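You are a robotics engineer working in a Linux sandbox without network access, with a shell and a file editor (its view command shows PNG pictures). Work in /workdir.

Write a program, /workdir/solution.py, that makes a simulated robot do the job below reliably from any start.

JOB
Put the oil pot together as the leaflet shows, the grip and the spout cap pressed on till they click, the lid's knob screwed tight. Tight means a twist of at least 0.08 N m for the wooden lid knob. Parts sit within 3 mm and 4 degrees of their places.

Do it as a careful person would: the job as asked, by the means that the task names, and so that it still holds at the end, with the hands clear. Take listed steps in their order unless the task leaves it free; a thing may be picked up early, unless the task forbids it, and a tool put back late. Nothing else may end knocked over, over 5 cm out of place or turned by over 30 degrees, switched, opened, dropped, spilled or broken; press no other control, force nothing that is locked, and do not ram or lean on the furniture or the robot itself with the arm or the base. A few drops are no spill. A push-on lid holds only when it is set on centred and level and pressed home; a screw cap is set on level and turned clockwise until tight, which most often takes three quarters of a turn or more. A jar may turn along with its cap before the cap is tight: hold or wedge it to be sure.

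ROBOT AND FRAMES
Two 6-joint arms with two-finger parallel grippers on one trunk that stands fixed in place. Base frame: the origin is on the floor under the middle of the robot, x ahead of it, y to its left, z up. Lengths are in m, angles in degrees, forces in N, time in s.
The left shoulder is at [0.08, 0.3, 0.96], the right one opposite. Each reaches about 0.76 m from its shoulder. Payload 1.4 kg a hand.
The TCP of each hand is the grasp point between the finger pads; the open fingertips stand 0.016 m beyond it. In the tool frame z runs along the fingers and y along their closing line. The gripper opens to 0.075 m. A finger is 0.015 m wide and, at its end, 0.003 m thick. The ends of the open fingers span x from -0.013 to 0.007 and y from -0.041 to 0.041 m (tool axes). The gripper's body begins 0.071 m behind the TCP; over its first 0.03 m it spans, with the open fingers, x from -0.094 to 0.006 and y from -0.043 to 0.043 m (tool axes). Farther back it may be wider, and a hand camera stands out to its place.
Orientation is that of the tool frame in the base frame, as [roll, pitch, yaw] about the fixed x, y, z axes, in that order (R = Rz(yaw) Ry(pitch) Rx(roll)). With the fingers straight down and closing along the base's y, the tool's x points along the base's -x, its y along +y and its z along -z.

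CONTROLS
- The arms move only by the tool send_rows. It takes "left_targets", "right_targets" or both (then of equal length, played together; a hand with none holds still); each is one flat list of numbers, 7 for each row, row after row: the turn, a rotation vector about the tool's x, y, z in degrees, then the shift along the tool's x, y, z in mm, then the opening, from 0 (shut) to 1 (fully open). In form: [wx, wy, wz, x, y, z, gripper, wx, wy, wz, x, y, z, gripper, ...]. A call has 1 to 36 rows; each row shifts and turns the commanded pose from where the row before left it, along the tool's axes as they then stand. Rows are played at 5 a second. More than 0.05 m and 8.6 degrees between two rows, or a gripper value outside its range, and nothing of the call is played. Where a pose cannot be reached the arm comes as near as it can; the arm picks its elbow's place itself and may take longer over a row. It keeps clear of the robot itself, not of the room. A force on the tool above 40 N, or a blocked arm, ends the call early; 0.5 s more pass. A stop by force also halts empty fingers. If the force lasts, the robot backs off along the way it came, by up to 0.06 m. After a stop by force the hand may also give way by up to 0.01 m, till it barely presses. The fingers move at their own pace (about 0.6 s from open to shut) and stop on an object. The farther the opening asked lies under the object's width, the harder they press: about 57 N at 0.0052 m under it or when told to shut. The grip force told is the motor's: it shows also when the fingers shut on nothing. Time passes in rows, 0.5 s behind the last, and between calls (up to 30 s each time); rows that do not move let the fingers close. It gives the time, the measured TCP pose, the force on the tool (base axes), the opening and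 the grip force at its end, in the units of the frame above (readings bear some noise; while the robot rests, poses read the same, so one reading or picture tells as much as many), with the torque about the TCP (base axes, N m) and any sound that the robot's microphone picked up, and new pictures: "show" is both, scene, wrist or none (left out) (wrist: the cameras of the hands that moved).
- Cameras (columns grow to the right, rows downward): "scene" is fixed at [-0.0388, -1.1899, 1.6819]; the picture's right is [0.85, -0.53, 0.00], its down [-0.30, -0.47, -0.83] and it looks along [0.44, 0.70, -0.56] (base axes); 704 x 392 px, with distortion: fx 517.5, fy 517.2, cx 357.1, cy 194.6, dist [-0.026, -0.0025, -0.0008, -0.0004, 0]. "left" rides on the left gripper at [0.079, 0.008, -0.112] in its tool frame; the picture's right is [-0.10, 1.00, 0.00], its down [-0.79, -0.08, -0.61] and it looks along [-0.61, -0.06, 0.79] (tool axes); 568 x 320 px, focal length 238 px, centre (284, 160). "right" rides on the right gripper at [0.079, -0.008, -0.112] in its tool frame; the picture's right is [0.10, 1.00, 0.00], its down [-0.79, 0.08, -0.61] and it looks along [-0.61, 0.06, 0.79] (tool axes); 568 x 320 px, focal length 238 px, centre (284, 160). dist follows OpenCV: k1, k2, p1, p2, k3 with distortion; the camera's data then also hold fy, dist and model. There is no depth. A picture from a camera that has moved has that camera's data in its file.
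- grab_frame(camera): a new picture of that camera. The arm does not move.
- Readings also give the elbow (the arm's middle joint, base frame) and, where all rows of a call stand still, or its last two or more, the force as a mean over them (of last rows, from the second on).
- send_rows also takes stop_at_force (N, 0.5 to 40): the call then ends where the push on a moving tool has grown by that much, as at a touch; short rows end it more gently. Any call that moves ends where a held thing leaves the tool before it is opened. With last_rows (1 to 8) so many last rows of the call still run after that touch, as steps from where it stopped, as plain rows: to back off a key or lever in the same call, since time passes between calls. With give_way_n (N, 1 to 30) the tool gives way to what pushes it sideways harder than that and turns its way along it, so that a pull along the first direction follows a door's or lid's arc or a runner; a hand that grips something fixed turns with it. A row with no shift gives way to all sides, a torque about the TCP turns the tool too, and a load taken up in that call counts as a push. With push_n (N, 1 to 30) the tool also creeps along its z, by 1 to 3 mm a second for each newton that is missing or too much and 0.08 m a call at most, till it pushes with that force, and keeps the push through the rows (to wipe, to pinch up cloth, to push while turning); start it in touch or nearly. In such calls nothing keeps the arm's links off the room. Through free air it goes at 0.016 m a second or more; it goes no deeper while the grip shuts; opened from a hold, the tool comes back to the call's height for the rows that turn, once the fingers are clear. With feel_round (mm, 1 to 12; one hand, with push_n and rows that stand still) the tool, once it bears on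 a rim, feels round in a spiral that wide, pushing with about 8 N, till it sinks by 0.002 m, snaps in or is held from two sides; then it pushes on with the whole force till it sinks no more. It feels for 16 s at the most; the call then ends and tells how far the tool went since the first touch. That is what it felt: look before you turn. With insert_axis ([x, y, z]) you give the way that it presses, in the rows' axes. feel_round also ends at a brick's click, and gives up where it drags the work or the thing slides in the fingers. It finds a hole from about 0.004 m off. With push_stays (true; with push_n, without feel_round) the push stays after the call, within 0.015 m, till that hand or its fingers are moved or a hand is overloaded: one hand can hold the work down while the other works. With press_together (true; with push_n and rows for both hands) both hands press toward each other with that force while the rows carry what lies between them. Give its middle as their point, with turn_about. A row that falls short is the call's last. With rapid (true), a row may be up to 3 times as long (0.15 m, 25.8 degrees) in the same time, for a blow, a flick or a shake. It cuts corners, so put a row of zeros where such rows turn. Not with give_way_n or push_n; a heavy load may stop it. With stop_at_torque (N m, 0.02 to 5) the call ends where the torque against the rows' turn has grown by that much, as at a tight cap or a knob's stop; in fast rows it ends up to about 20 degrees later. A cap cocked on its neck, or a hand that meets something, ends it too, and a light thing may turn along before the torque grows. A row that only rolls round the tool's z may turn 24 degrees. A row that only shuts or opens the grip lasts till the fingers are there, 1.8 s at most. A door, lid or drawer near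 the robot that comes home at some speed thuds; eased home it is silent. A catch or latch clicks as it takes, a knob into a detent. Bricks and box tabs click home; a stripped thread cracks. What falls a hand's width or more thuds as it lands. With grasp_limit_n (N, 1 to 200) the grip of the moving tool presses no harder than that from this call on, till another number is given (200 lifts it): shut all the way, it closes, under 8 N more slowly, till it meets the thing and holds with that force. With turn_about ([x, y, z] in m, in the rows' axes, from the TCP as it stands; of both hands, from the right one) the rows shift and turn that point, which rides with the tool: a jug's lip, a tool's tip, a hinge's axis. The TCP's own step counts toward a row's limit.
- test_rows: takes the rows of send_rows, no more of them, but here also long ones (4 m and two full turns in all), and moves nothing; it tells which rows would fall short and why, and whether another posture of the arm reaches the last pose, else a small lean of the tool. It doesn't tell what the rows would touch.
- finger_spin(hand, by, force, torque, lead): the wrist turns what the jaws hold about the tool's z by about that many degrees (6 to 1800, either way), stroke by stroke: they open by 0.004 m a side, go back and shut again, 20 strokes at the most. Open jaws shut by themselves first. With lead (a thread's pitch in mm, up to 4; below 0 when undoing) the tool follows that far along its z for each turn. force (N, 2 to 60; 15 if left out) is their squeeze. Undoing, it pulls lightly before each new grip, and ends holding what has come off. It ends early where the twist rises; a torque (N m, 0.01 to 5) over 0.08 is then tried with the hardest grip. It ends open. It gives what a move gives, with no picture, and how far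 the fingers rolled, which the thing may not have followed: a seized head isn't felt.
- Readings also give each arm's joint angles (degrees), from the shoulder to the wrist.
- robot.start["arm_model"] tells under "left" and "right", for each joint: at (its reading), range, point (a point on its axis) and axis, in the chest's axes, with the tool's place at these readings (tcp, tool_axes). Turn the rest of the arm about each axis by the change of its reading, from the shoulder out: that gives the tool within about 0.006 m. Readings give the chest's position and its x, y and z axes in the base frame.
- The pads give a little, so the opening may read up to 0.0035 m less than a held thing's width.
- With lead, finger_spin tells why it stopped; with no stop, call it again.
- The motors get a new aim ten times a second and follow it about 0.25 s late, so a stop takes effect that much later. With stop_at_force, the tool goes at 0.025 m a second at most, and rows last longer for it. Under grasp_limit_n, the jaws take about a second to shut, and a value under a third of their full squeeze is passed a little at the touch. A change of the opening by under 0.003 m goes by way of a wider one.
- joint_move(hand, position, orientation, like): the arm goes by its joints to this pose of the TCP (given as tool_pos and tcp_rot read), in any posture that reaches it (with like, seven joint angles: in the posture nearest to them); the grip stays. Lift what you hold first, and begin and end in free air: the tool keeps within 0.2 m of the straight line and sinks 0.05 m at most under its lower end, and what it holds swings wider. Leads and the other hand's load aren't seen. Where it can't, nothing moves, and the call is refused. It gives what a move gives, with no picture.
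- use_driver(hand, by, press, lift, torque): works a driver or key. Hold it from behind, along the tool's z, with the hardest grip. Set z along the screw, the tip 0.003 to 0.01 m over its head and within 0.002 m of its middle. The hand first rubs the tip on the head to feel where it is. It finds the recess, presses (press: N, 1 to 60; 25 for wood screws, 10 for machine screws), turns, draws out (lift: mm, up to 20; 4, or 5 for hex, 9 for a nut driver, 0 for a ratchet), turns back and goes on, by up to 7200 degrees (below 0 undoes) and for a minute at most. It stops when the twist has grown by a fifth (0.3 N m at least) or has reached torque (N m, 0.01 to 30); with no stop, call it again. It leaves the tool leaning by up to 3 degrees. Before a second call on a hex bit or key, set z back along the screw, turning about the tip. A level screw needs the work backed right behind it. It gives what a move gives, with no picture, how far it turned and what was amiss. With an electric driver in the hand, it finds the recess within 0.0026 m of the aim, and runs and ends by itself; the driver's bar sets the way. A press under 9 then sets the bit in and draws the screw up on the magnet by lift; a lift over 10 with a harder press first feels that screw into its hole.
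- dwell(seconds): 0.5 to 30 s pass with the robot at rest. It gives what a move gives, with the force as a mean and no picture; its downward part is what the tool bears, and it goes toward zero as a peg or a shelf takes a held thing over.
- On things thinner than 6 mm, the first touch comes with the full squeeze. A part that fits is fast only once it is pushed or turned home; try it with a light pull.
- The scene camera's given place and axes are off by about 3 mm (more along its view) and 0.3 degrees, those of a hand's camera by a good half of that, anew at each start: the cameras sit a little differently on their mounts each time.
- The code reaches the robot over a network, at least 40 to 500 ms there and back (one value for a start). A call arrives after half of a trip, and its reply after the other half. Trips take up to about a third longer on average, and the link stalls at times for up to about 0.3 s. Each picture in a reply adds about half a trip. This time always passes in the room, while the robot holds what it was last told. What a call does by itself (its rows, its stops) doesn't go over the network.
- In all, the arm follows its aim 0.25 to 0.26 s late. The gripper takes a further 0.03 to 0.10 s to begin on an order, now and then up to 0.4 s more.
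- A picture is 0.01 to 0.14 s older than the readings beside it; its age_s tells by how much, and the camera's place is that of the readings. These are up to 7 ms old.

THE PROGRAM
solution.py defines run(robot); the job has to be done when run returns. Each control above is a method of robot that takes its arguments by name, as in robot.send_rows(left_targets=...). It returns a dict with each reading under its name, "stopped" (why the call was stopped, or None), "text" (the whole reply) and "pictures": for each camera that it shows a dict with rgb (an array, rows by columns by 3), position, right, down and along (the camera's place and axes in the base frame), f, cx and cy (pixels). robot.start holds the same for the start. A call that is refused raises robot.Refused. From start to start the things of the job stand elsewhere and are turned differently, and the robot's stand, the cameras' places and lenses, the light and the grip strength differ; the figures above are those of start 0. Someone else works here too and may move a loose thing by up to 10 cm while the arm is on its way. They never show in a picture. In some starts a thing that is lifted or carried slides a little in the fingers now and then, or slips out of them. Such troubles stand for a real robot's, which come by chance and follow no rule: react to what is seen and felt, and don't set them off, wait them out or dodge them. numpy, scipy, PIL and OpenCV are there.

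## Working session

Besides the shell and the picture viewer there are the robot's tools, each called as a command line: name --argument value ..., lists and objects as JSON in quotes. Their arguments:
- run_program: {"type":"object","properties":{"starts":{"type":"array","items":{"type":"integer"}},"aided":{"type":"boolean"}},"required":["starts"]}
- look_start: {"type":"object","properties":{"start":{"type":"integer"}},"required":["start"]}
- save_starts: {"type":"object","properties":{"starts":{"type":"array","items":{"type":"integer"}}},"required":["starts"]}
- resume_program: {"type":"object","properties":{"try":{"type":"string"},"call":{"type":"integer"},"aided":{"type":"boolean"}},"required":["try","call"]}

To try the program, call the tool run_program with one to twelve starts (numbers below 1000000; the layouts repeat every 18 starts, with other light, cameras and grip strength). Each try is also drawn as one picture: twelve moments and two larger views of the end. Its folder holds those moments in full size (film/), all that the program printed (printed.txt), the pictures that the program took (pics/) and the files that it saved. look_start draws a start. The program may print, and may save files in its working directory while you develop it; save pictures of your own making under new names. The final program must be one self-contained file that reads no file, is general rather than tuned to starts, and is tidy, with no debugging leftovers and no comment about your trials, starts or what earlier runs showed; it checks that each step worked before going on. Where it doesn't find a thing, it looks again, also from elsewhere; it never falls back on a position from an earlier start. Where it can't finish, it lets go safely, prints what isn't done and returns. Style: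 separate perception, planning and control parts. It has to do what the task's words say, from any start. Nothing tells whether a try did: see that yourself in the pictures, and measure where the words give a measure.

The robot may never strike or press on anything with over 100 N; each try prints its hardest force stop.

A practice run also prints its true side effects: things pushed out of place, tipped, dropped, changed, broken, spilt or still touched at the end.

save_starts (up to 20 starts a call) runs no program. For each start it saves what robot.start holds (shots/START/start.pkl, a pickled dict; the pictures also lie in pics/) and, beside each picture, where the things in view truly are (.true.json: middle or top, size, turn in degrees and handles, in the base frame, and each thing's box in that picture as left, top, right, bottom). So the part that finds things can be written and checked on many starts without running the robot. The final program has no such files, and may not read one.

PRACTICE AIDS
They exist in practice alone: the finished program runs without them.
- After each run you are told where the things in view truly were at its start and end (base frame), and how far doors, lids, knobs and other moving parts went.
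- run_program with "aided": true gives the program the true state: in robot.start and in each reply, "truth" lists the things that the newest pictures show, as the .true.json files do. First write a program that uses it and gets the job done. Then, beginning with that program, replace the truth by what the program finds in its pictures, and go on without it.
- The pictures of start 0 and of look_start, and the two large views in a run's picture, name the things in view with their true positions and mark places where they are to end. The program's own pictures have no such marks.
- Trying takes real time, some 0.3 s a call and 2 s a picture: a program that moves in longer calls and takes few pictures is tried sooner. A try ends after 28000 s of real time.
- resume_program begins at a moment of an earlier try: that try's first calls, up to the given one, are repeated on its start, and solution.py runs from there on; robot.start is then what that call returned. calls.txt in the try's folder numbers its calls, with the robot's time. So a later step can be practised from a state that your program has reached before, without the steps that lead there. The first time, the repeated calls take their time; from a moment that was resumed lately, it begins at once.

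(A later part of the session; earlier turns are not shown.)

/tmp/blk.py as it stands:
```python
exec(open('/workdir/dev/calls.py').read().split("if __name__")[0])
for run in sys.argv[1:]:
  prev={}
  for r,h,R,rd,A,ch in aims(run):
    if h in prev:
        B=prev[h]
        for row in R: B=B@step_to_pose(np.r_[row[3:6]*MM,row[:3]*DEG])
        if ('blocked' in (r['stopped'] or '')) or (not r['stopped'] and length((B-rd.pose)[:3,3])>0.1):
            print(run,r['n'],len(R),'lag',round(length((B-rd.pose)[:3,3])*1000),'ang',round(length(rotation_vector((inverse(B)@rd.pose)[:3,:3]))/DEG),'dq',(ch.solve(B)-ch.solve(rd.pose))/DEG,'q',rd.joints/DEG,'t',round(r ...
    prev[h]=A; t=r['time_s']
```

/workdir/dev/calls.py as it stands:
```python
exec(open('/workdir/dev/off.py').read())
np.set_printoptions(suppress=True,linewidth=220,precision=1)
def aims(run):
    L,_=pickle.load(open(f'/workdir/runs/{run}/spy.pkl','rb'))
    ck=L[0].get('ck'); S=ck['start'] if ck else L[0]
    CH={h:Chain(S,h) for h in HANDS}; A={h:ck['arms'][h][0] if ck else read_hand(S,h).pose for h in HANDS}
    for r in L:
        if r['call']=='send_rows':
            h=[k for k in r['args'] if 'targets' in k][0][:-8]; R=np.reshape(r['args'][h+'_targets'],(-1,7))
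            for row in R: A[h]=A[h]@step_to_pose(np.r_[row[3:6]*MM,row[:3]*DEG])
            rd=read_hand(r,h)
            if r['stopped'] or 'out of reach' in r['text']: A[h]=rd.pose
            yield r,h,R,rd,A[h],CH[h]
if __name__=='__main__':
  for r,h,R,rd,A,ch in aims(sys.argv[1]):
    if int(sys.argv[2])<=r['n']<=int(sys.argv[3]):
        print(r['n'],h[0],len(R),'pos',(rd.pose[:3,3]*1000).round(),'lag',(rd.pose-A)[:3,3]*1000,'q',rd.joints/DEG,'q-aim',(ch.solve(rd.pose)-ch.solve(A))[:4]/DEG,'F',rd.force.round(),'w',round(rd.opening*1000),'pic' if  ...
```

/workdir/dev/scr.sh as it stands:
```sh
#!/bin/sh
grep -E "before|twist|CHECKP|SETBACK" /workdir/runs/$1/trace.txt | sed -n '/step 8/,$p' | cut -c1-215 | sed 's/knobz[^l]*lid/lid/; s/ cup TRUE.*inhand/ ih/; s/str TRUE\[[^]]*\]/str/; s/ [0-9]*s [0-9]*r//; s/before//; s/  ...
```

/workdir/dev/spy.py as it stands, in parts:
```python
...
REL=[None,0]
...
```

run_program --starts '[150,126,139,133,125,136,101,142]' --aided true

```text
start 150: the program ran to its end; ended at 941 s after 515 calls; force stops 0; side effects: none; picture: runs/027_start150/film.png
truly, at the start (base frame, m): oil pot middle [0.531, -0.035, 0.838], turned 178.0 degrees; filter cup middle [0.56, 0.145, 0.827], turned -90.0 degrees; charcoal cartridge middle [0.427, -0.312, 0.809], turned -96.0 degrees; mesh strainer middle [0.552, -0.383, 0.8], turned -92.0 degrees; oil pot lid middle [0.508, 0.314, 0.805], turned -122.0 degrees; wooden lid knob middle [0.43, -0.409, 0.801], turned 34.0 degrees; wooden grip middle [0.451, 0.177, 0.821], turned -3.0 degrees; spout cap middle [0.428, -0.222, 0.797], turned 26.0 degrees; green prep board middle [0.52, -0.05, 0.784], turned -90.0 degrees; chilli middle [0.695, -0.35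, 0.813], turned -96.0 degrees; chilli middle [0.735, -0.35, 0.812], turned -82.0 degrees; top drawer middle [0.621, 0.132, 0.672], slid to 0.0 (shut 0.0, open 0.475); white bowl with a dark rim middle [0.73, 0.2, 0.81], turned -90.0 degrees; right knob of the stove middle [0.675, 0.55, 0.832], turned to 0.0 degrees (shut 0.0, open 160.0); garlic bulb middle [0.8, -0.3, 0.828], turned -90.0 degrees; wooden board middle [0.8, -0.345, 0.791], turned 0.0 degrees
truly, at the end (base frame, m): oil pot middle [0.531, -0.036, 0.838], turned 178.0 degrees; filter cup middle [0.537, -0.036, 0.871], turned -94.0 degrees; mesh strainer middle [0.539, -0.022, 0.9], turned -179.0 degrees; oil pot lid middle [0.537, -0.037, 0.924], turned -158.0 degrees; wooden lid knob middle [0.537, -0.037, 0.945], turned 77.0 degrees; wooden grip middle [0.441, -0.034, 0.843], turned -17.0 degrees; spout cap middle [0.622, -0.038, 0.879], turned 43.0 degrees
truly, parts that move: top drawer slides from 0 (shut) to 475 (open) mm: 0 at the start, 0 to 0 on the way, 0 at the end; right knob of the stove turns from 0 (shut) to 160 (open) degrees: 0 at the start, 0 to 0 on the way, 0 at the end; second drawer slides from 0 (shut) to 475 (open) mm: 0 at the start, 0 to 0 on the way, 0 at the end; third drawer slides from 0 (shut) to 475 (open) mm: 0 at the start, 0 to 0 on the way, 0 at the end; dry goods cupboard door turns from 0 (shut) to 108 (open) degrees: 0 at the start, 0 to 0 on the way, 0 at the end
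Done: find the parts.
Done: put the grip on.
Done: put the cap on.
Done: put the cup on.
Done: put the cartridge on.
Done: put the strainer on.
Done: put the lid on.
Done: put the knob on.
Done: screw the knob tight.
Done: set the strainer and the lid straight.
The oil pot is put together.

start 126: the program ran to its end; ended at 946 s after 486 calls; force stops 0; side effects: none; picture: runs/027_start126/film.png
truly, at the start (base frame, m): oil pot middle [0.517, -0.17, 0.838], turned 104.0 degrees; filter cup middle [0.51, 0.045, 0.827], turned -90.0 degrees; charcoal cartridge middle [0.54, -0.544, 0.809], turned 61.0 degrees; mesh strainer middle [0.497, -0.355, 0.8], turned -90.0 degrees; oil pot lid middle [0.407, 0.222, 0.805], turned -147.0 degrees; wooden lid knob middle [0.444, -0.521, 0.801], turned 87.0 degrees; wooden grip middle [0.391, -0.14, 0.821], turned 32.0 degrees; spout cap middle [0.375, -0.345, 0.797], turned -115.0 degrees; right knob of the stove middle [0.625, 0.45, 0.832], turned to 0.0 degrees (shut 0.0, open 160.0)
truly, at the end (base frame, m): oil pot middle [0.517, -0.171, 0.838], turned 104.0 degrees; filter cup middle [0.52, -0.178, 0.871], turned -90.0 degrees; mesh strainer middle [0.532, -0.175, 0.9], turned 102.0 degrees; oil pot lid middle [0.519, -0.179, 0.924], turned 135.0 degrees; wooden lid knob middle [0.519, -0.179, 0.945], turned 107.0 degrees; wooden grip middle [0.496, -0.084, 0.843], turned 9.0 degrees; green prep board middle [0.47, -0.15, 0.784], turned -90.0 degrees; right knob of the stove middle [0.625, 0.45, 0.832], turned to 0.0 degrees (shut 0.0, open 160.0); chilli middle [0.645, -0.45, 0.813], turned -96.0 degrees
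truly, parts that move: right knob of the stove turns from 0 (shut) to 160 (open) degrees: 0 at the start, 0 to 0 on the way, 0 at the end; top drawer slides from 0 (shut) to 475 (open) mm: 0 at the start, 0 to 0 on the way, 0 at the end; second drawer slides from 0 (shut) to 475 (open) mm: 0 at the start, 0 to 0 on the way, 0 at the end; dry goods cupboard door turns from 0 (shut) to 108 (open) degrees: 0 at the start, 0 to 0 on the way, 0 at the end; third drawer slides from 0 (shut) to 475 (open) mm: 0 at the start, 0 to 0 on the way, 0 at the end
Done: find the parts.
Done: put the grip on.
Done: put the cap on.
Done: put the cup on.
Done: put the cartridge on.
Done: put the strainer on.
Done: put the lid on.
Done: put the knob on.
Done: screw the knob tight.
Done: set the strainer and the lid straight.
The oil pot is put together.

start 139: the program ran to its end; ended at 1207 s after 653 calls; force stops 0; side effects: none; picture: runs/027_start139/film.png
truly, at the start (base frame, m): oil pot middle [0.55, -0.057, 0.838], turned -90.0 degrees; filter cup middle [0.548, 0.149, 0.827], turned 86.0 degrees; charcoal cartridge middle [0.56, -0.409, 0.809], turned -81.0 degrees; mesh strainer middle [0.547, -0.255, 0.8], turned -90.0 degrees; oil pot lid middle [0.442, 0.338, 0.805], turned 79.0 degrees; wooden lid knob middle [0.445, -0.271, 0.801], turned -107.0 degrees; wooden grip middle [0.442, -0.026, 0.821], turned -27.0 degrees; spout cap middle [0.447, 0.036, 0.797], turned -74.0 degrees; green prep board middle [0.52, -0.05, 0.784], turned -90.0 degrees
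truly, at the end (base frame, m): oil pot middle [0.551, -0.057, 0.838], turned -90.0 degrees; filter cup middle [0.55, -0.049, 0.871], turned 70.0 degrees; mesh strainer middle [0.536, -0.051, 0.9], turned -89.0 degrees; oil pot lid middle [0.549, -0.051, 0.924], turned 7.0 degrees; wooden lid knob middle [0.549, -0.051, 0.945], turned -100.0 degrees; wooden grip middle [0.55, -0.147, 0.843], turned -10.0 degrees; spout cap middle [0.552, 0.034, 0.879], turned -68.0 degrees
truly, parts that move: right knob of the stove turns from 0 (shut) to 160 (open) degrees: 0 at the start, 0 to 0 on the way, 0 at the end; top drawer slides from 0 (shut) to 475 (open) mm: 0 at the start, 0 to 0 on the way, 0 at the end; second drawer slides from 0 (shut) to 475 (open) mm: 0 at the start, 0 to 0 on the way, 0 at the end; third drawer slides from 0 (shut) to 475 (open) mm: 0 at the start, 0 to 0 on the way, 0 at the end; dry goods cupboard door turns from 0 (shut) to 108 (open) degrees: 0 at the start, 0 to 0 on the way, 0 at the end; right pan cupboard door turns from 0 (shut) to 108 (open) degrees: 0 at the start, 0 to 0 on the way, 0 at the end
Done: find the parts.
Setback: the grip cannot be put down as it is held.
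Done: put the grip on.
Done: put the cap on.
Done: put the cup on.
Done: put the cartridge on.
Done: put the strainer on.
Done: put the lid on.
Done: put the knob on.
Done: screw the knob tight.
Done: set the strainer and the lid straight.
The oil pot is put together.

start 133: the program ran to its end; ended at 866 s after 454 calls; force stops 0; side effects: none; picture: runs/027_start133/film.png
truly, at the start (base frame, m): oil pot middle [0.5, 0.043, 0.838], turned -90.0 degrees; filter cup middle [0.53, 0.228, 0.827], turned 173.0 degrees; charcoal cartridge middle [0.501, -0.259, 0.809], turned 77.0 degrees; mesh strainer middle [0.497, -0.155, 0.8], turned -90.0 degrees; oil pot lid middle [0.42, 0.457, 0.805], turned 26.0 degrees; wooden lid knob middle [0.423, -0.316, 0.801], turned 170.0 degrees; wooden grip middle [0.396, -0.119, 0.821], turned -178.0 degrees; spout cap middle [0.384, -0.215, 0.797], turned 43.0 degrees; chilli middle [0.645, -0.25, 0.813], turned -96.0 degrees; chilli middle [0.685, -0.25, 0.812], turned -82.0 degrees; green prep board middle [0.47, 0.05, 0.784], turned -90.0 degrees; wooden board middle [0.75, -0.245, 0.791], turned 0.0 degrees; garlic bulb middle [0.75, -0.2, 0.828], turned -90.0 degrees; dry goods cupboard door middle [0.369, -0.196, 0.448], turned to 0.0 degrees (shut 0.0, open 108.0); ginger root middle [0.84, -0.245, 0.816], turned -70.0 degrees
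truly, at the end (base frame, m): oil pot middle [0.5, 0.043, 0.838], turned -90.0 degrees; filter cup middle [0.502, 0.05, 0.871], turned 143.0 degrees; mesh strainer middle [0.487, 0.051, 0.9], turned -91.0 degrees; oil pot lid middle [0.5, 0.05, 0.924], turned -79.0 degrees; wooden lid knob middle [0.5, 0.05, 0.945], turned -169.0 degrees; wooden grip middle [0.5, -0.047, 0.843], turned 164.0 degrees; spout cap middle [0.501, 0.134, 0.879], turned 79.0 degrees; chilli middle [0.645, -0.25, 0.813], turned -96.0 degrees; green prep board middle [0.47, 0.05, 0.784], turned -90.0 degrees; white bowl with a dark rim middle [0.68, 0.3, 0.81], turned -90.0 degrees
truly, parts that move: dry goods cupboard door turns from 0 (shut) to 108 (open) degrees: 0 at the start, 0 to 0 on the way, 0 at the end; right knob of the stove turns from 0 (shut) to 160 (open) degrees: 0 at the start, 0 to 0 on the way, 0 at the end; top drawer slides from 0 (shut) to 475 (open) mm: 0 at the start, 0 to 0 on the way, 0 at the end; second drawer slides from 0 (shut) to 475 (open) mm: 0 at the start, 0 to 0 on the way, 0 at the end
Done: find the parts.
Done: put the grip on.
Done: put the cap on.
Done: put the cup on.
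Done: put the cartridge on.
Done: put the strainer on.
Done: put the lid on.
Done: put the knob on.
Done: screw the knob tight.
Done: set the strainer and the lid straight.
The oil pot is put together.

start 125: the program ran to its end; ended at 1041 s after 514 calls; force stops 0; side effects: none; picture: runs/027_start125/film.png
truly, at the start (base frame, m): oil pot middle [0.432, -0.102, 0.838], turned -3.0 degrees; filter cup middle [0.51, 0.095, 0.827], turned -90.0 degrees; charcoal cartridge middle [0.545, -0.515, 0.806], turned 34.0 degrees; mesh strainer middle [0.516, -0.276, 0.8], turned 16.0 degrees; oil pot lid middle [0.538, 0.252, 0.805], turned 173.0 degrees; wooden lid knob middle [0.395, -0.478, 0.801], turned 8.0 degrees; wooden grip middle [0.365, -0.255, 0.821], turned 113.0 degrees; spout cap middle [0.406, 0.085, 0.797], turned 121.0 degrees; green prep board middle [0.47, -0.1, 0.784], turned -90.0 degrees
truly, at the end (base frame, m): oil pot middle [0.432, -0.102, 0.838], turned -2.0 degrees; filter cup middle [0.424, -0.102, 0.871], turned -147.0 degrees; mesh strainer middle [0.424, -0.115, 0.9], turned -2.0 degrees; oil pot lid middle [0.426, -0.102, 0.924], turned 122.0 degrees; wooden lid knob middle [0.426, -0.102, 0.945], turned 47.0 degrees; wooden grip middle [0.522, -0.106, 0.843], turned 100.0 degrees; right knob of the stove middle [0.625, 0.5, 0.832], turned to 0.0 degrees (shut 0.0, open 160.0); green prep board middle [0.47, -0.1, 0.784], turned -90.0 degrees; chilli middle [0.645, -0.4, 0.813], turned -96.0 degrees; chilli middle [0.685, -0.4, 0.812], turned -82.0 degrees
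truly, parts that move: right knob of the stove turns from 0 (shut) to 160 (open) degrees: 0 at the start, 0 to 0 on the way, 0 at the end; top drawer slides from 0 (shut) to 475 (open) mm: 0 at the start, 0 to 0 on the way, 0 at the end; dry goods cupboard door turns from 0 (shut) to 108 (open) degrees: 0 at the start, 0 to 0 on the way, 0 at the end; second drawer slides from 0 (shut) to 475 (open) mm: 0 at the start, 0 to 0 on the way, 0 at the end; third drawer slides from 0 (shut) to 475 (open) mm: 0 at the start, 0 to 0 on the way, 0 at the end
Done: find the parts.
Done: put the grip on.
Done: put the cap on.
Setback: the cup does not go in.
Done: put the cup on.
Done: put the cartridge on.
Setback: stopped in row 14 (right hand): the held thing left the tool; the commanded pose is now the measured one.
Done: put the strainer on.
Done: put the lid on.
Done: put the knob on.
Done: screw the knob tight.
Done: set the strainer and the lid straight.
The oil pot is put together.

start 136: the program ran to its end; ended at 1372 s after 695 calls; force stops 0; side effects: none; picture: runs/027_start136/film.png
truly, at the start (base frame, m): oil pot middle [0.578, -0.061, 0.838], turned 100.0 degrees; filter cup middle [0.541, 0.193, 0.827], turned -174.0 degrees; charcoal cartridge middle [0.437, -0.463, 0.806], turned 19.0 degrees; mesh strainer middle [0.562, -0.397, 0.8], turned 16.0 degrees; oil pot lid middle [0.52, 0.361, 0.804], turned 75.0 degrees; wooden lid knob middle [0.421, -0.215, 0.801], turned 102.0 degrees; wooden grip middle [0.543, -0.241, 0.821], turned -11.0 degrees; spout cap middle [0.391, -0.065, 0.791], turned 90.0 degrees
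truly, at the end (base frame, m): oil pot middle [0.58, -0.062, 0.838], turned 100.0 degrees; filter cup middle [0.582, -0.069, 0.871], turned 159.0 degrees; mesh strainer middle [0.595, -0.065, 0.9], turned 100.0 degrees; oil pot lid middle [0.581, -0.068, 0.924], turned -44.0 degrees; wooden lid knob middle [0.581, -0.068, 0.945], turned 56.0 degrees; wooden grip middle [0.564, 0.027, 0.843], turned -34.0 degrees; spout cap middle [0.595, -0.152, 0.879], turned 4.0 degrees
truly, parts that move: right knob of the stove turns from 0 (shut) to 160 (open) degrees: 0 at the start, 0 to 0 on the way, 0 at the end; top drawer slides from 0 (shut) to 475 (open) mm: 0 at the start, 0 to 0 on the way, 0 at the end; dry goods cupboard door turns from 0 (shut) to 108 (open) degrees: 0 at the start, 0 to 0 on the way, 0 at the end; second drawer slides from 0 (shut) to 475 (open) mm: 0 at the start, 0 to 0 on the way, 0 at the end; third drawer slides from 0 (shut) to 475 (open) mm: 0 at the start, 0 to 0 on the way, 0 at the end; right pan cupboard door turns from 0 (shut) to 108 (open) degrees: 0 at the start, 0 to 0 on the way, 0 at the end
Done: find the parts.
Setback: the grip does not go on.
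Done: put the grip on.
Done: put the cap on.
Done: put the cup on.
Done: put the cartridge on.
Done: put the strainer on.
Done: put the lid on.
Done: put the knob on.
Setback: stopped in row 14 (right hand): the arm was blocked; the commanded pose is now the measured one.
Setback: stopped in row 11 (right hand): the arm was blocked; the commanded pose is now the measured one.
Setback: stopped in row 11 (right hand): the arm was blocked; the commanded pose is now the measured one.
Done: screw the knob tight.
Done: set the strainer and the lid straight.
The oil pot is put together.

start 101: the program ran to its end; ended at 1143 s after 584 calls; force stops 0; side effects: none; picture: runs/027_start101/film.png
truly, at the start (base frame, m): oil pot middle [0.55, -0.007, 0.838], turned -90.0 degrees; filter cup middle [0.559, 0.195, 0.827], turned -90.0 degrees; charcoal cartridge middle [0.429, -0.212, 0.809], turned 175.0 degrees; mesh strainer middle [0.549, -0.205, 0.8], turned -90.0 degrees; oil pot lid middle [0.465, 0.392, 0.805], turned -68.0 degrees; wooden lid knob middle [0.568, -0.422, 0.795], turned 153.0 degrees; wooden grip middle [0.436, 0.057, 0.821], turned 72.0 degrees; spout cap middle [0.396, -0.002, 0.789], turned -60.0 degrees; chilli middle [0.695, -0.3, 0.813], turned -96.0 degrees; green prep board middle [0.52, 0.0, 0.784], turned -90.0 degrees; chilli middle [0.735, -0.3, 0.812], turned -82.0 degrees; garlic bulb middle [0.8, -0.25, 0.828], turned -90.0 degrees; wooden board middle [0.8, -0.295, 0.791], turned 0.0 degrees; dry goods cupboard door middle [0.419, -0.246, 0.448], turned to 0.0 degrees (shut 0.0, open 108.0)
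truly, at the end (base frame, m): oil pot middle [0.551, -0.006, 0.838], turned -90.0 degrees; filter cup middle [0.552, 0.002, 0.871], turned -148.0 degrees; mesh strainer middle [0.538, 0.0, 0.9], turned -90.0 degrees; oil pot lid middle [0.552, 0.0, 0.924], turned -125.0 degrees; wooden lid knob middle [0.552, 0.0, 0.945], turned -118.0 degrees; wooden grip middle [0.551, -0.096, 0.843], turned 42.0 degrees; spout cap middle [0.551, 0.085, 0.879], turned -49.0 degrees
truly, parts that move: dry goods cupboard door turns from 0 (shut) to 108 (open) degrees: 0 at the start, 0 to 0 on the way, 0 at the end; right knob of the stove turns from 0 (shut) to 160 (open) degrees: 0 at the start, 0 to 0 on the way, 0 at the end; top drawer slides from 0 (shut) to 475 (open) mm: 0 at the start, 0 to 0 on the way, 0 at the end; second drawer slides from 0 (shut) to 475 (open) mm: 0 at the start, 0 to 0 on the way, 0 at the end; third drawer slides from 0 (shut) to 475 (open) mm: 0 at the start, 0 to 0 on the way, 0 at the end; right pan cupboard door turns from 0 (shut) to 108 (open) degrees: 0 at the start, 0 to 0 on the way, 0 at the end
Done: find the parts.
Done: put the grip on.
Done: put the cap on.
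Setback: the cup does not go in.
Done: put the cup on.
Setback: the right hand is at the end of its reach.
Done: put the cartridge on.
Done: put the strainer on.
Done: put the lid on.
Done: put the knob on.
Done: screw the knob tight.
Done: set the strainer and the lid straight.
The oil pot is put together.

start 142: the program ran to its end; ended at 1062 s after 545 calls; force stops 0; side effects: none; picture: runs/027_start142/film.png
truly, at the start (base frame, m): oil pot middle [0.541, 0.034, 0.838], turned -85.0 degrees; filter cup middle [0.397, 0.166, 0.827], turned -4.0 degrees; charcoal cartridge middle [0.368, -0.319, 0.809], turned 173.0 degrees; mesh strainer middle [0.498, -0.217, 0.8], turned -90.0 degrees; oil pot lid middle [0.427, 0.322, 0.805], turned -90.0 degrees; wooden lid knob middle [0.374, -0.24, 0.801], turned 79.0 degrees; wooden grip middle [0.522, 0.326, 0.821], turned 48.0 degrees; spout cap middle [0.374, -0.031, 0.797], turned 176.0 degrees; chilli middle [0.645, -0.3, 0.813], turned -96.0 degrees; chilli middle [0.685, -0.3, 0.812], turned -82.0 degrees; green prep board middle [0.47, -0.013, 0.784], turned -90.0 degrees; garlic bulb middle [0.75, -0.25, 0.828], turned -90.0 degrees; wooden board middle [0.75, -0.295, 0.791], turned 0.0 degrees; oil pot leaflet middle [0.715, -0.005, 0.9], turned -90.0 degrees; dry goods cupboard door middle [0.369, -0.246, 0.448], turned to 0.0 degrees (shut 0.0, open 108.0); ginger root middle [0.84, -0.295, 0.816], turned -70.0 degrees
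truly, at the end (base frame, m): oil pot middle [0.541, 0.034, 0.838], turned -85.0 degrees; filter cup middle [0.542, 0.04, 0.871], turned 5.0 degrees; mesh strainer middle [0.528, 0.04, 0.9], turned -85.0 degrees; oil pot lid middle [0.541, 0.042, 0.924], turned -163.0 degrees; wooden lid knob middle [0.541, 0.042, 0.945], turned 101.0 degrees; wooden grip middle [0.549, -0.055, 0.843], turned 46.0 degrees; chilli middle [0.645, -0.3, 0.813], turned -96.0 degrees; right knob of the stove middle [0.625, 0.6, 0.832], turned to 0.0 degrees (shut 0.0, open 160.0)
truly, parts that move: dry goods cupboard door turns from 0 (shut) to 108 (open) degrees: 0 at the start, 0 to 0 on the way, 0 at the end; right knob of the stove turns from 0 (shut) to 160 (open) degrees: 0 at the start, 0 to 0 on the way, 0 at the end; top drawer slides from 0 (shut) to 475 (open) mm: 0 at the start, 0 to 0 on the way, 0 at the end; second drawer slides from 0 (shut) to 475 (open) mm: 0 at the start, 0 to 0 on the way, 0 at the end; third drawer slides from 0 (shut) to 475 (open) mm: 0 at the start, 0 to 0 on the way, 0 at the end
Done: find the parts.
Done: put the grip on.
Done: put the cap on.
Done: put the cup on.
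Done: put the cartridge on.
Done: put the strainer on.
Setback: stopped in row 10 (left hand): the held thing left the tool; the commanded pose is now the measured one.
Done: put the lid on.
Done: put the knob on.
Done: screw the knob tight.
Done: set the strainer and the lid straight.
The oil pot is put together.
```

```bash
cd /workdir && export OMP_NUM_THREADS=1; cat > dev/fin.sh <<'EOF'
#!/bin/sh
for d in /workdir/runs/$1*; do echo -n "${d##*start}: "; sed -n '/END/,$p' $d/trace.txt | grep -E "SITS (cup|strainer|lid)|REL" | sed 's/^\[[^]]*\]//; s/SITS//; s/lidyaw.*//; s/ t0//' | tr '\n' ' ' | sed 's/  */ /g; s/\[ /[/g'; echo; done
EOF
chmod +x dev/fin.sh; dev/fin.sh 027; for r in $(ls runs | grep -E '^027_'); do echo -n "$r: "; grep "  press" runs/$r/trace.txt | awk -F'|' '{n=NF; s=$NF; sub(/^.*press/,"",s); printf "[%d:%s] ", n, s}'; echo; done; python dev/strokes.py $(ls runs | grep ^027) | cut -c1-150; python /tmp/blk.py 027_start136; dev/scr.sh 027_start136 | tail -22
```

```text
101:  cup [-1.3 -0.1 -0.2 0.3 0.1 -0. ] TRUE[-1. 1. 0.] strainer [-0.5 -0.4 0.1 0.3 0. 1.2] TRUE[1. 0.5 0.1] y0 lid [0.6 0.1 0.5 0.4 -0.1 1.2] TRUE[1. 1. 0.2] REL -1080 
125:  cup [-0.7 -0.4 0. 0.1 -0.2 -0. ] TRUE[-1. -0.3 0. ] strainer [-0.9 -0.3 0.3 0.1 -0.2 1. ] TRUE[-0.5 0.2 0.1] y0 lid [0.3 -0.8 0.6 0.1 -0.2 1.2] TRUE[1. -0.2 0.2] REL -1080 
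126:  cup [0.3 -0.7 0. -0.1 0.1 0. ] TRUE[-0.5 -1.2 -0. ] strainer [0.2 -1. 0.3 -0.2 0.1 -1.2] TRUE[-0. -0.1 0.1] y-2 lid [-0.4 0.3 0.5 -0.2 0.1 -1.1] TRUE[-1.2 -0. 0.2] REL -1078 
133:  cup [-0.2 1.4 -0.3 0.6 0.1 -0. ] TRUE[-0. 2. 0.] strainer [-0.7 1.9 0. 0.5 0.2 -0.3] TRUE[-0.8 0.5 0.1] y-1 lid [-0.8 -0.3 0.3 0.3 0.2 -0.4] TRUE[-0. 0. 0.2] REL -1080 
136:  cup [-0.3 -2.1 0.2 0.1 -0.2 -0. ] TRUE[-0.2 -0.8 0. ] strainer [0.7 -0.9 0.3 -0.1 -0.1 0.8] TRUE[1.4 -0.8 0.1] y0 lid [1.1 0. 0.3 -0.3 0.1 0.8] TRUE[0.9 0.1 0.2] REL -1081 
139:  cup [-1.6 -1.1 -0.1 0.1 0. -0. ] TRUE[-1. -1. 0.] strainer [0.2 -4.1 0.2 0.1 -0. 1.9] TRUE[0.8 -1.5 0.1] y1 lid [1.2 -2.4 0.6 0.1 -0.1 2.1] TRUE[1. -2. 0.2] REL -1080 
142:  cup [1.3 0.2 -0.2 0.4 -0.3 0. ] TRUE[1.1 1.5 0. ] strainer [0. -0.5 0. 0.3 -0.1 0.7] TRUE[-0.1 1.1 0.1] y0 lid [-1. 0.3 0.3 0.3 0. 0.9] TRUE[-1. 0.7 0.2] REL -1082 
150:  cup [1.4 -0.2 -0.2 0.3 0.2 -0. ] TRUE[1. -0.2 -0. ] strainer [0.7 0. 0.1 0.3 0.2 0.8] TRUE[-1.2 -0.8 0.1] y3 lid [1.1 0.1 0.4 0.2 0.3 0.8] TRUE[1. 0.8 0.2] REL -1079 
027_start101: [1: ] [5: -1.5,-2.2,2.0 L38 F8] 
027_start125: [1: ] [1: ] 
027_start126: [1: ] [5: -0.9,2.1,2.0 L33 F9] 
027_start133: [1: ] [6: -0.4,-2.8,0.5 L50 F10] 
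027_start136: [1: 0.6,0.0,7.7 L24 F2] 
027_start139: [1: ] [4: -1.5,-1.5,1.3 L36 F4] 
027_start142: [2: -0.1,1.4,2.9 L34 F6] [5: -1.5,-2.4,1.6 L33 F9] 
027_start150: [1: ] [6: -3.8,1.1,-0.9 L75 F7] 
start101 r 7 11 press F [ 1.   0.4 -6.8] lid [1.7 3.5] end F [ 7.   1.4 -4.6] lid [2.4 3.6] pot [ 0.  -0.  -0.1]
start101 r 13 1 press F [ 1.5 -0.7 -9.9] lid [-1.4 -0.3] end F [ 2.4  0.8 -9.5] lid [-0.6 -0.8] pot [0. 0. 0.]
start125 r 7 8 press F [-0.5 -0.3 -6.1] lid [-2.8  1.4] end F [ 4.1 -0.1 -4. ] lid [-2.5  1.2] pot [0.1 0.1 0. ]
start125 r 13 1 press F [ -1.1  -0.9 -11. ] lid [-2.3  2.1] end F [ 2.7 -0.3 -8.9] lid [-1.4  1.6] pot [0. 0. 0.]
start126 r 7 9 press F [-3.6 -0.3 -8. ] lid [-1.7 -0.6] end F [ 4.4  0.1 -5. ] lid [-0.4 -1.5] pot [-0.1 -0.1  0. ]
start126 r 13 1 press F [ 7.  -0.7 -7.6] lid [ 1.2 -0.5] end F [ 6.5  1.1 -7.1] lid [ 1.2 -0.5] pot [0. 0. 0.]
start133 l 7 8 press F [ 7.2 -1.2 -2.9] lid [0.3 2.7] end F [ 8.7  1.4 -2.6] lid [0.8 2.9] pot [0. 0. 0.]
start133 l 13 1 press F [ -4.2  -0.4 -11.7] lid [4.7 3.9] end F [ 1.7  0.6 -9.2] lid [2.6 1.5] pot [0. 0. 0.]
start136 r 7 11 press F [ 2.4 -1.1 -5. ] lid [-1.5 -1.9] end F [ 3.7  1.5 -3.8] lid [-1.7 -1.8] pot [0. 0. 0.]
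start136 r 13 1 press F [ -5.7   1.  -14.2] lid [-2.9 -1. ] end F [  4.9   0.4 -10.1] lid [0.2 0.9] pot [0. 0. 0.]
start139 r 7 11 press F [-1.9  0.  -7.1] lid [-3.8  2.7] end F [ 9.6  1.8 -3.2] lid [-3.3  2.6] pot [ 0.1 -0.   0. ]
start139 r 13 1 press F [  0.5  -0.3 -10.5] lid [-0.8  4.9] end F [ 2.5  0.5 -9. ] lid [-1.8  0.9] pot [0. 0. 0.]
start142 l 7 11 press F [-3.1  0.7 -7.7] lid [ 1.6 -3. ] end F [ 5.2  2.1 -3.8] lid [ 1.8 -2.9] pot [0. 0. 0.]
start142 l 13 1 press F [ -5.7   0.4 -12.9] lid [ 2.5 -3.2] end F [ -2.7   1.2 -11. ] lid [-0.4 -0.2] pot [0. 0. 0.]
start150 r 7 11 press F [-5.1  0.7 -7.7] lid [-2.5  0.4] end F [ 6.5  1.5 -4. ] lid [-2.   0.2] pot [0. 0. 0.]
start150 r 13 1 press F [ 9.9  0.9 -6.7] lid [-2.2  0.2] end F [ 4.   0.8 -9.3] lid [-2.5  1.6] pot [0. 0. 0.]
027_start136 153 1 lag 102 ang 18 dq [ 0.7  3.8  2.5 11.5 -2.2  0.7] q [ 15.4  31.  107.1 -19.   89.1  -1.3] t 1.4 stopped in row 1 (ri
027_start136 529 14 lag 101 ang 19 dq [ 0.3  4.5  2.8 11.4 -0.7  1.3] q [26.1 31.5 80.9 18.5 99.7  7.5] t 4.1 stopped in row 14 (r
027_start136 568 11 lag 104 ang 19 dq [-0.   4.3  3.  11.7  1.7 -0. ] q [ 19.5  29.4  87.8   9.1  74.8 -11.4] t 3.8 stopped in row 11 (r
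027_start136 609 11 lag 103 ang 19 dq [-0.   4.1  3.4 11.2  1.8 -0. ] q [ 19.6  29.4  87.4   9.4  74.6 -11.4] t 3.9 stopped in row 11 (r
[484] REL -763 lidyaw 11.0 lid [-3.3 -1.3] TRUE[-3.2 -0.2 0.2] str y2 ih [14.4 0.2 24.1] 96 stop False 
[493] REL -859 lidyaw 11.0 lid [-3.4 -0.5] TRUE[-3.2 -0.2 0.2] str y2 ih [13.5 0. 21.2] 96 stop False 
[502] REL -955 lidyaw 11.0 lid [-3.8 -0.1] TRUE[-3. 0.8 0.2] str y2 ih [10.6 -0.1 20.5] 96 stop False 
[511] REL -1051 lidyaw 11.0 lid [-3.6 -0.4] TRUE[-4. 0.9 1.2] str y2 ih [13.7 -0.3 22.8] 96 stop True 
[520] REL -1062 lidyaw 13.0 lid [-3.4 -0.3] TRUE[-4.2 -0.1 1.2] str y2 ih [13.9 -0.3 24.5] 40 stop True 
[532] SETBACK <run_path>.Setback: stopped in row 14 (right hand): the arm was blocked; the commanded pose is now the measured one
[533] CHECKPOINT rec
[551] REL -1081 lidyaw -6.0 lid [-3.2 2.4] TRUE[-1.9 1.6 1.2] str y-3 ih [14.3 0.3 19.2] 108 stop True 
[560] REL -1081 lidyaw -10.0 lid [-2.9 1.2] TRUE[-4. 0.9 1.2] str y-4 ih [12.6 -0.1 21.1] 40 stop True 
[571] SETBACK <run_path>.Setback: stopped in row 11 (right hand): the arm was blocked; the commanded pose is now the measured one
[571] CHECKPOINT rec
[591] REL -1081 lidyaw -10.0 lid [-2.4 2.9] TRUE[-3.7 2.9 1.2] str y-4 ih [13.2 0. 19.5] 108 stop True 
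[600] REL -1081 lidyaw -25.0 lid [-2.4 0.9] TRUE[-4. 0.9 1.2] str y-6 ih [14. -0.1 24. ] 40 stop True 
[612] SETBACK <run_path>.Setback: stopped in row 11 (right hand): the arm was blocked; the commanded pose is now the measured one
[612] CHECKPOINT rec
[627] REL -1081 lidyaw -26.0 lid [-2.5 3.2] TRUE[-2.7 2.7 0.2] str y-7 ih [ 8.5 -0.1 23.7] 72 stop True 
[636] REL -1081 lidyaw -28.0 lid [-1.2 2.3] TRUE[-1.7 2.5 1.2] str y-8 ih [ 8. -0.1 25. ] 40 stop True 
[644] REL -1081 lidyaw -29.0 lid [-1.6 2.7] TRUE[-1.7 2.5 0.2] str y-8 ih [14.3 -0.3 28. ] 26 stop False 
[653] REL -1081 lidyaw -54.0 lid [-0.1 -0.4] TRUE[-0.2 -0.8 1.2] str y-11 ih [11. -0.2 30.1] 20 stop True 
[657] CHECKPOINT step 9
[666] CHECKPOINT slide
[693] CHECKPOINT step 10
```

```bash
cd /workdir && export OMP_NUM_THREADS=1; python dev/calls.py 027_start136 144 156 | cut -c1-150; awk -F'[][ ]' '$2>=140 && $2<=160' runs/027_start136/trace.txt | grep -v look | cut -c1-230; echo; sed -n '/step 1$/,/step 2$/p' runs/027_start139/trace.txt | grep -v -E "look|settle|fingers|backoff|CHECKP" | cut -c1-200 | head -40
```

```text
144 r 1 pos [ 590. -152.  888.] lag [0.8 1.8 5. ] q [ 15.3  30.8 106.4 -16.8  88.5  -1.4] q-aim [ 0.  -0.4 -0.2  0.2] F [1. 0. 2.] w 21  
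145 r 1 pos [ 590. -152.  888.] lag [1.5 2.  7. ] q [ 15.3  30.9 106.6 -17.2  88.5  -1.4] q-aim [ 0.1 -0.6 -0.2 -0.1] F [-2.  0.  3.] w 21  
146 r 1 pos [ 591. -152.  888.] lag [1.9 1.7 9.8] q [ 15.3  30.9 106.9 -17.8  88.5  -1.4] q-aim [-0.  -0.9 -0.  -0.3] F [-2. -0.  3.] w 21  
147 r 1 pos [ 591. -152.  888.] lag [ 2.7  2.2 12.6] q [ 15.4  31.  106.9 -18.1  88.9  -1.1] q-aim [ 0.1 -1.1 -0.2 -0.2] F [-2. -1.  3.] w 21  
148 r 3 pos [ 590. -150.  887.] lag [18.7  0.4 29.2] q [ 15.5  30.9 106.9 -17.9  88.7  -1.1] q-aim [-0.2 -1.2 -0.9 -3.8] F [ 3. -1.  4.] w 21  
149 r 2 pos [ 590. -150.  886.] lag [25.5  3.6 39.7] q [ 15.5  31.  106.9 -17.9  89.   -0.9] q-aim [-0.1 -1.7 -1.3 -5.1] F [ 1. -1.  6.] w 21  
150 r 2 pos [ 589. -150.  886.] lag [33.8  3.6 50.8] q [ 15.5  31.  106.9 -17.7  88.9  -0.9] q-aim [-0.2 -2.3 -1.7 -6.5] F [-1. -2.  6.] w 21  
151 r 2 pos [ 589. -150.  885.] lag [42.7  4.2 61.1] q [ 15.5  31.1 107.1 -18.   88.7  -1. ] q-aim [-0.4 -2.8 -1.9 -8.3] F [-1. -2.  6.] w 21  
152 r 2 pos [ 588. -150.  884.] lag [51.8  4.  70.9] q [ 15.6  31.1 107.  -17.5  88.8  -1. ] q-aim [-0.5 -3.3 -2.4 -9.5] F [-5. -4.  9.] w 21  
153 r 1 pos [ 592. -152.  889.] lag [0. 0. 0.] q [ 15.4  31.  107.1 -19.   89.1  -1.3] q-aim [0. 0. 0. 0.] F [ 1. -1. -0.] w 21  stopped in row 1 (rig
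154 r 2 pos [ 591. -152.  886.] lag [-1.5 -0.4 -2.5] q [ 15.4  31.  107.1 -18.3  89.   -1.4] q-aim [-0.   0.1 -0.1  0.7] F [-2. -1. -0.] w 32  
155 r 5 pos [ 588. -152.  908.] lag [ -3.8  -0.3 -11.4] q [ 15.4  28.3 104.8 -12.   89.   -1.1] q-aim [0.  0.8 0.1 1. ] F [ 0. -0. -1.] w 32  
156 r 3 pos [ 588. -152.  916.] lag [ -3.6  -0.5 -12.5] q [ 15.4  27.4 103.9 -10.2  89.   -1.1] q-aim [-0.   1.  -0.1  1.2] F [ 0. -0. -1.] w 32  
[140 342s 481r]   settle right [-0.1  0.7  1.4  0.1 -0.3 -0. ]
[140 342s 481r] lined cap err[2.9 1.3 0.1] tilt 0.3/1 pot err[1.7 1.9 0.1] tilt 0.1/0 yaw -0.4 ['right', 'left']
[147 349s 492r]   sink 3.8 1.4,-0.5,16.0 L3 F4 | 0.5,0.0,9.0 L2 F1 | 0.4,-0.2,5.6 L3 F1 | 0.7,0.1,4.5 L5 F2 | 0.9,0.3,4.2 L7 F3 | 1.1,-0.1,4.0 L10 F3 | 1.6,0.4,3.8 L13 F3
[153 355s 506r]   TEXT {} heard: snap | stopped in row 1 (right hand): the arm was blocked; the commanded pose is now the measured one
[154 358s 508r]   fingers right 31.8 -> 31.8 0.0
[158 363s 516r] PUT cap pot [0.58, -0.062, 0.838] 100.0
[158 363s 516r]    SITS cap [ 0.1  0.4 -0.  -0.5 -0.5 -0. ] TRUE[ 0.8 -0.3 -0.3] t0
[158 363s 516r] CHECKPOINT step 3
[159 369s 523r]   travel right [ 285.5 -382.1  999.1] q [-20.  -2. 102.  75.  90.  -2.] err [-1.1 -0.2  0.6 -0.  -1.7 -0.6]
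[160 373s 528r]   travel left [513.8 152.6 918. ] q [ 18.  18. 112.   3.  86.  -5.] err [ 2.4  0.5  3.8 -0.3 -0.7 -0.2]

[17 48s 141r]   lie cap False 0 False err[-2.2 -3.3  0. ] tilt 0.0/0
[18 83s 166r]   travel left [428.2  44.2 887.5] q [35. 32. 83. 45. 88. -5.] err [ 0.6 -2.8 -0.  -0.1  0.1 -0.3]
[19 84s 170r]   lie cap True 1 [78.6 61.8] err[-1.8 -3.  -0. ] tilt 0.0/0
[20 91s 176r]   travel left [285.7 382.1 999.1] q [-20.  -5. 104.  71.  89.  -6.] err [-3.  -0.5  1.   0.   0.1  0.3]
[21 97s 183r]   travel right [434.7 -29.1 920.2] q [ 38.  31.  78.  49. 104.  38.] err [-0.5  0.5 -0.8 -0.2  0.1 -0.2]
[22 98s 186r]   search 8 pot True [(0.82, [547.0, -53.0], 0), (0.82, [549.0, -55.0], 0)] err[5.  3.7 0.1] tilt 0.0/0 yaw 90.0
[29 106s 194r]   sink -0.9 1.0,-1.2,8.3 L2 F0 | 1.2,-0.3,6.4 L5 F1 | 0.8,-0.6,1.3 L3 F0 | -1.2,-0.1,-0.9 L2 F-0
[32 111s 204r] took grip right lean 25 err[-2.2 -3.3 -0. ] tilt 0.7/0
[32 111s 211r] SETBACK <run_path>.Setback: the grip cannot be put down as it is held
[33 120s 225r]   turn pot True 3 [88.1  2.5] err[-2.2 -3.3  0.1] tilt 0.0/0 yaw 0.0
[34 126s 234r]   travel right [ 540.5 -152.7  955.2] q [18. 39. 58. 56. 90.  2.] err [ 1.7 -2.7  0.5  0.1 -0.  -0.1]
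[36 134s 249r]   travel left [ 433.8  -44.8 1004.1] q [42. 28. 68. 46. 88. -5.] err [ 0.8 -3.7 -1.6  0.3  0.1 -0.2]
[43 141s 264r] lined grip err[-1.9 -3.7 -0.2] tilt 0.2/0 pot err[-1.8 -3.3  0. ] tilt 0.0/0 yaw -0.1 ['right', 'left']
[54 149s 282r]   TEXT {} heard: snap
[56 152s 285r]   sink 3.6 -0.0,-0.5,22.5 L2 F1 | -0.0,-0.4,15.8 L1 F2 | -0.0,-0.7,9.0 L0 F-2 | 0.6,-0.2,6.2 L2 F0 | 1.3,-0.2,5.4 L4 F3 | 0.8,0.0,5.5 L7 F4 | 0.6,-0.3,3.8 L8 F6 | 0.5,-0.3,3.7 L11 F6 | 
[56 152s 285r]   press 
[62 159s 293r] PUT grip pot [0.55, -0.057, 0.838] -90.0
[62 159s 293r]    SITS grip [ 0.2  0.1  0.5  0.2 -0.1  0. ] TRUE[-0.   0.   0.4] t0
```

```bash
cd /workdir && cat > dev/sb.sh <<'EOF'
#!/bin/sh
# sb.sh RUN PATTERN [before] [after]
grep -v -E "fingers|backoff|CHECKP" /workdir/runs/$1/trace.txt | sed -E 's/ [0-9]+s [0-9]+r//; s/<run_path>.Setback: //; s/  +/ /g' | grep -B${3:-6} -A${4:-0} -E "SETBACK.*$2" | cut -c1-${W:-260}
EOF
chmod +x dev/sb.sh; dev/sb.sh 027_start125 "cup does" 6 14 | grep -v -E "look|travel"; echo; dev/sb.sh 027_start101 "cup does" 6 14 | grep -v -E "look|travel"; echo; dev/sb.sh 027_start136 "grip does" 6 14 | grep -v -E "look|travel"; echo; dev/sb.sh 027_start101 "reach" 6 3
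```

```text
[120] settle left [ 0.6 -0.2 2.1 -0.2 -0.2 0.1]
[123] settle left [ 0.5 0.4 0.8 -0.1 -0.1 0.1]
[123] lined cup err[-0.6 2. 1. ] tilt 0.2/1 pot err[-1.2 1.2 -0.1] tilt 0.1/0 yaw -0.4 ['left', 'right']
[135] sink 16.7 -0.1,-0.6,39.5 L-12 F2 | 0.3,-0.4,32.2 L-14 F-1 | 0.2,-0.2,28.5 L-11 F0 | -0.2,0.4,22.6 L-11 F-1 | 1.0,-0.9,21.7 L-6 F4 | 1.0,-0.8,19.8 L-2 F1 | 0.9,-1.0,19.0 L3 F3 | 0.4,-0.4,18.2 L8 F2 | 1.5,-2.4,16.7 L13 F6
[138] SETBACK the cup does not go in
[149] settle left [ 0.1 -0.5 1. -0.2 -0.1 -0. ]
[155] settle left [-0.1 0.3 -1.5 0.1 0.1 -0.1]
[155] lined cup err[-0.8 2.2 1.5] tilt 0.2/2 pot err[-1. 1.2 -0.1] tilt 0.1/0 yaw -0.1 ['left', 'right']
[176] sink 0.8 -0.3,-0.4,2.2 L-4 F0 | 0.1,0.0,2.3 L-2 F1 | 0.3,0.2,1.9 L0 F-2 | 0.2,-0.2,1.8 L2 F0 | 0.0,-0.3,1.6 L3 F4 | -0.2,-0.4,1.3 L5 F2 | 0.1,-0.3,1.1 L6 F4 | 0.3,-0.2,1.4 L7 F4 | 0.6,-0.3,0.8 L10 F2
[176] settle left [-0.6 0.3 -0.8 0.2 0.1 -0.1]

[148] settle left [-0.1 0.3 2. -0. -0.1 0.2]
[150] settle left [ 0.2 -0. 1.9 -0.2 -0.1 0.2]
[150] lined cup err[2.8 1.9 0.1] tilt 0.2/0 pot err[1.9 1.9 0. ] tilt 0.0/0 yaw 0.3 ['left', 'right']
[161] sink 16.4 1.3,-0.8,42.4 L-9 F-3 | 0.0,0.2,33.1 L-12 F2 | 0.2,1.5,27.1 L-12 F1 | 1.8,-0.6,26.0 L-7 F0 | 0.7,-0.6,20.9 L-6 F2 | 0.2,-1.1,19.5 L-2 F2 | -0.2,-0.4,18.2 L3 F-1 | 0.3,-0.2,17.5 L9 F-1 | 0.8,-1.5,16.4 L14 F3
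[164] SETBACK the cup does not go in
[174] settle left [-0.6 -0.2 1.2 0. -0.2 0.1]
[177] settle left [-0.5 0.3 1. 0. -0.1 0. ]
[177] lined cup err[1.6 2.3 0.9] tilt 0.2/0 pot err[2.3 2.6 0. ] tilt 0.0/0 yaw -0.3 ['left', 'right']
[190] sink 0.4 0.1,-1.8,29.1 L-13 F-3 | -0.8,0.4,22.8 L-13 F-0 | -0.8,0.6,18.1 L-12 F0 | 0.0,-0.2,14.5 L-10 F-1 | -0.6,0.2,11.4 L-7 F-1 | -0.3,-0.2,7.5 L-5 F0 | 0.2,0.1,4.5 L-4 F1 | 0.6,0.0,2.7 L-4 F-2 | -0.0,-0.3,0.4 L-4 F0
[190] settle left [ 0. 0.3 -0.4 0. 0.4 -0.3]

[43] settle right [ 0.2 -0.2 0.6 -0.1 0.1 -0.1]
[46] settle right [ 0.6 0.3 0.6 -0.1 -0.2 -0.1]
[46] lined grip err[ 2.4 0.9 -0.2] tilt 0.3/0 pot err[0.9 0.6 0.1] tilt 0.2/0 yaw 0.1 ['right', 'left']
[50] sink 40.5 1.7,-0.7,44.3 L2 F2 | 1.3,-0.0,41.3 L5 F2 | 1.7,0.3,41.1 L10 F4 | 2.9,0.9,40.5 L16 F4
[53] SETBACK the grip does not go on
[61] settle right [ 0.4 0.1 -0.7 0.2 -0.1 0.1]
[67] settle right [-0.1 -0.5 -0.5 -0.1 -0. 0. ]
[67] lined grip err[1.9 0.9 1. ] tilt 0.1/1 pot err[0.4 0.7 0.1] tilt 0.1/0 yaw -0.0 ['right', 'left']
[77] sink 8.8 0.1,0.7,41.5 L-1 F3 | -0.0,-0.2,35.8 L-1 F-2 | 0.0,0.3,32.7 L2 F2 | 0.1,0.4,25.3 L1 F1 | 0.1,0.3,21.2 L3 F1 | -0.0,0.4,14.4 L2 F1 | 0.3,0.3,13.7 L7 F2 | 0.9,0.4,11.7 L11 F2 | 1.7,-0.4,8.8 L14 F3
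[78] TEXT {} heard: snap
[78] press 0.6,0.0,7.7 L24 F2

[216] settle right [-0.6 0.3 -0.7 -0.2 0.3 -0. ]
[217] look 44 right cup+.97/102/1.0/.5/6 cart+.99/154/1.0/1.0/3 cap+.84/21/1.0/.4/1 lid+.66/62/1.0/1.0/0
[218] look 45 left pot?.38/25/1.0/.3/-1 cup+.95/124/1.0/.6/4 cart+.97/74/1.0/.9/1 stra+.70/58/.9/1.0/0 grip+.82/50/.9/1.0/0 cap+.77/17/1.0/1.0/1
[218] settle right [ 0.1 -0.3 0. -0.3 0.2 -0.1]
[218] lined cartridge err[ 1.4 2.2 -0.6] tilt 0.4/0 pot err[ 2. 2.2 -0. ] tilt 0.0/0 yaw -0.1 ['right', 'left']
[231] TEXT {} right hand out of reach, approached as far as the arm can: row 1 (row 1: the arm would meet the other arm; short by 0.004 m and 0.0 degrees)
[232] SETBACK the right hand is at the end of its reach
[233] travel left [285.5 382.2 999.1] q [-19. -4. 105. 72. 92. -2.] err [-1.4 -0.1 3.1 -0.1 -0.5 -0.1]
[234] travel right [547. 2.3 970.2] q [ 36. 48. 42. 52. 101. 12.] err [ 0.1 0.2 1.9 0.1 -0.3 -0.3]
[235] look 46 right pot+.88/14/.0/.0/0 cup+.69/72/1.0/.5/3 cart+.97/146/1.0/1.0/0 cap+.84/26/.9/1.0/0
```

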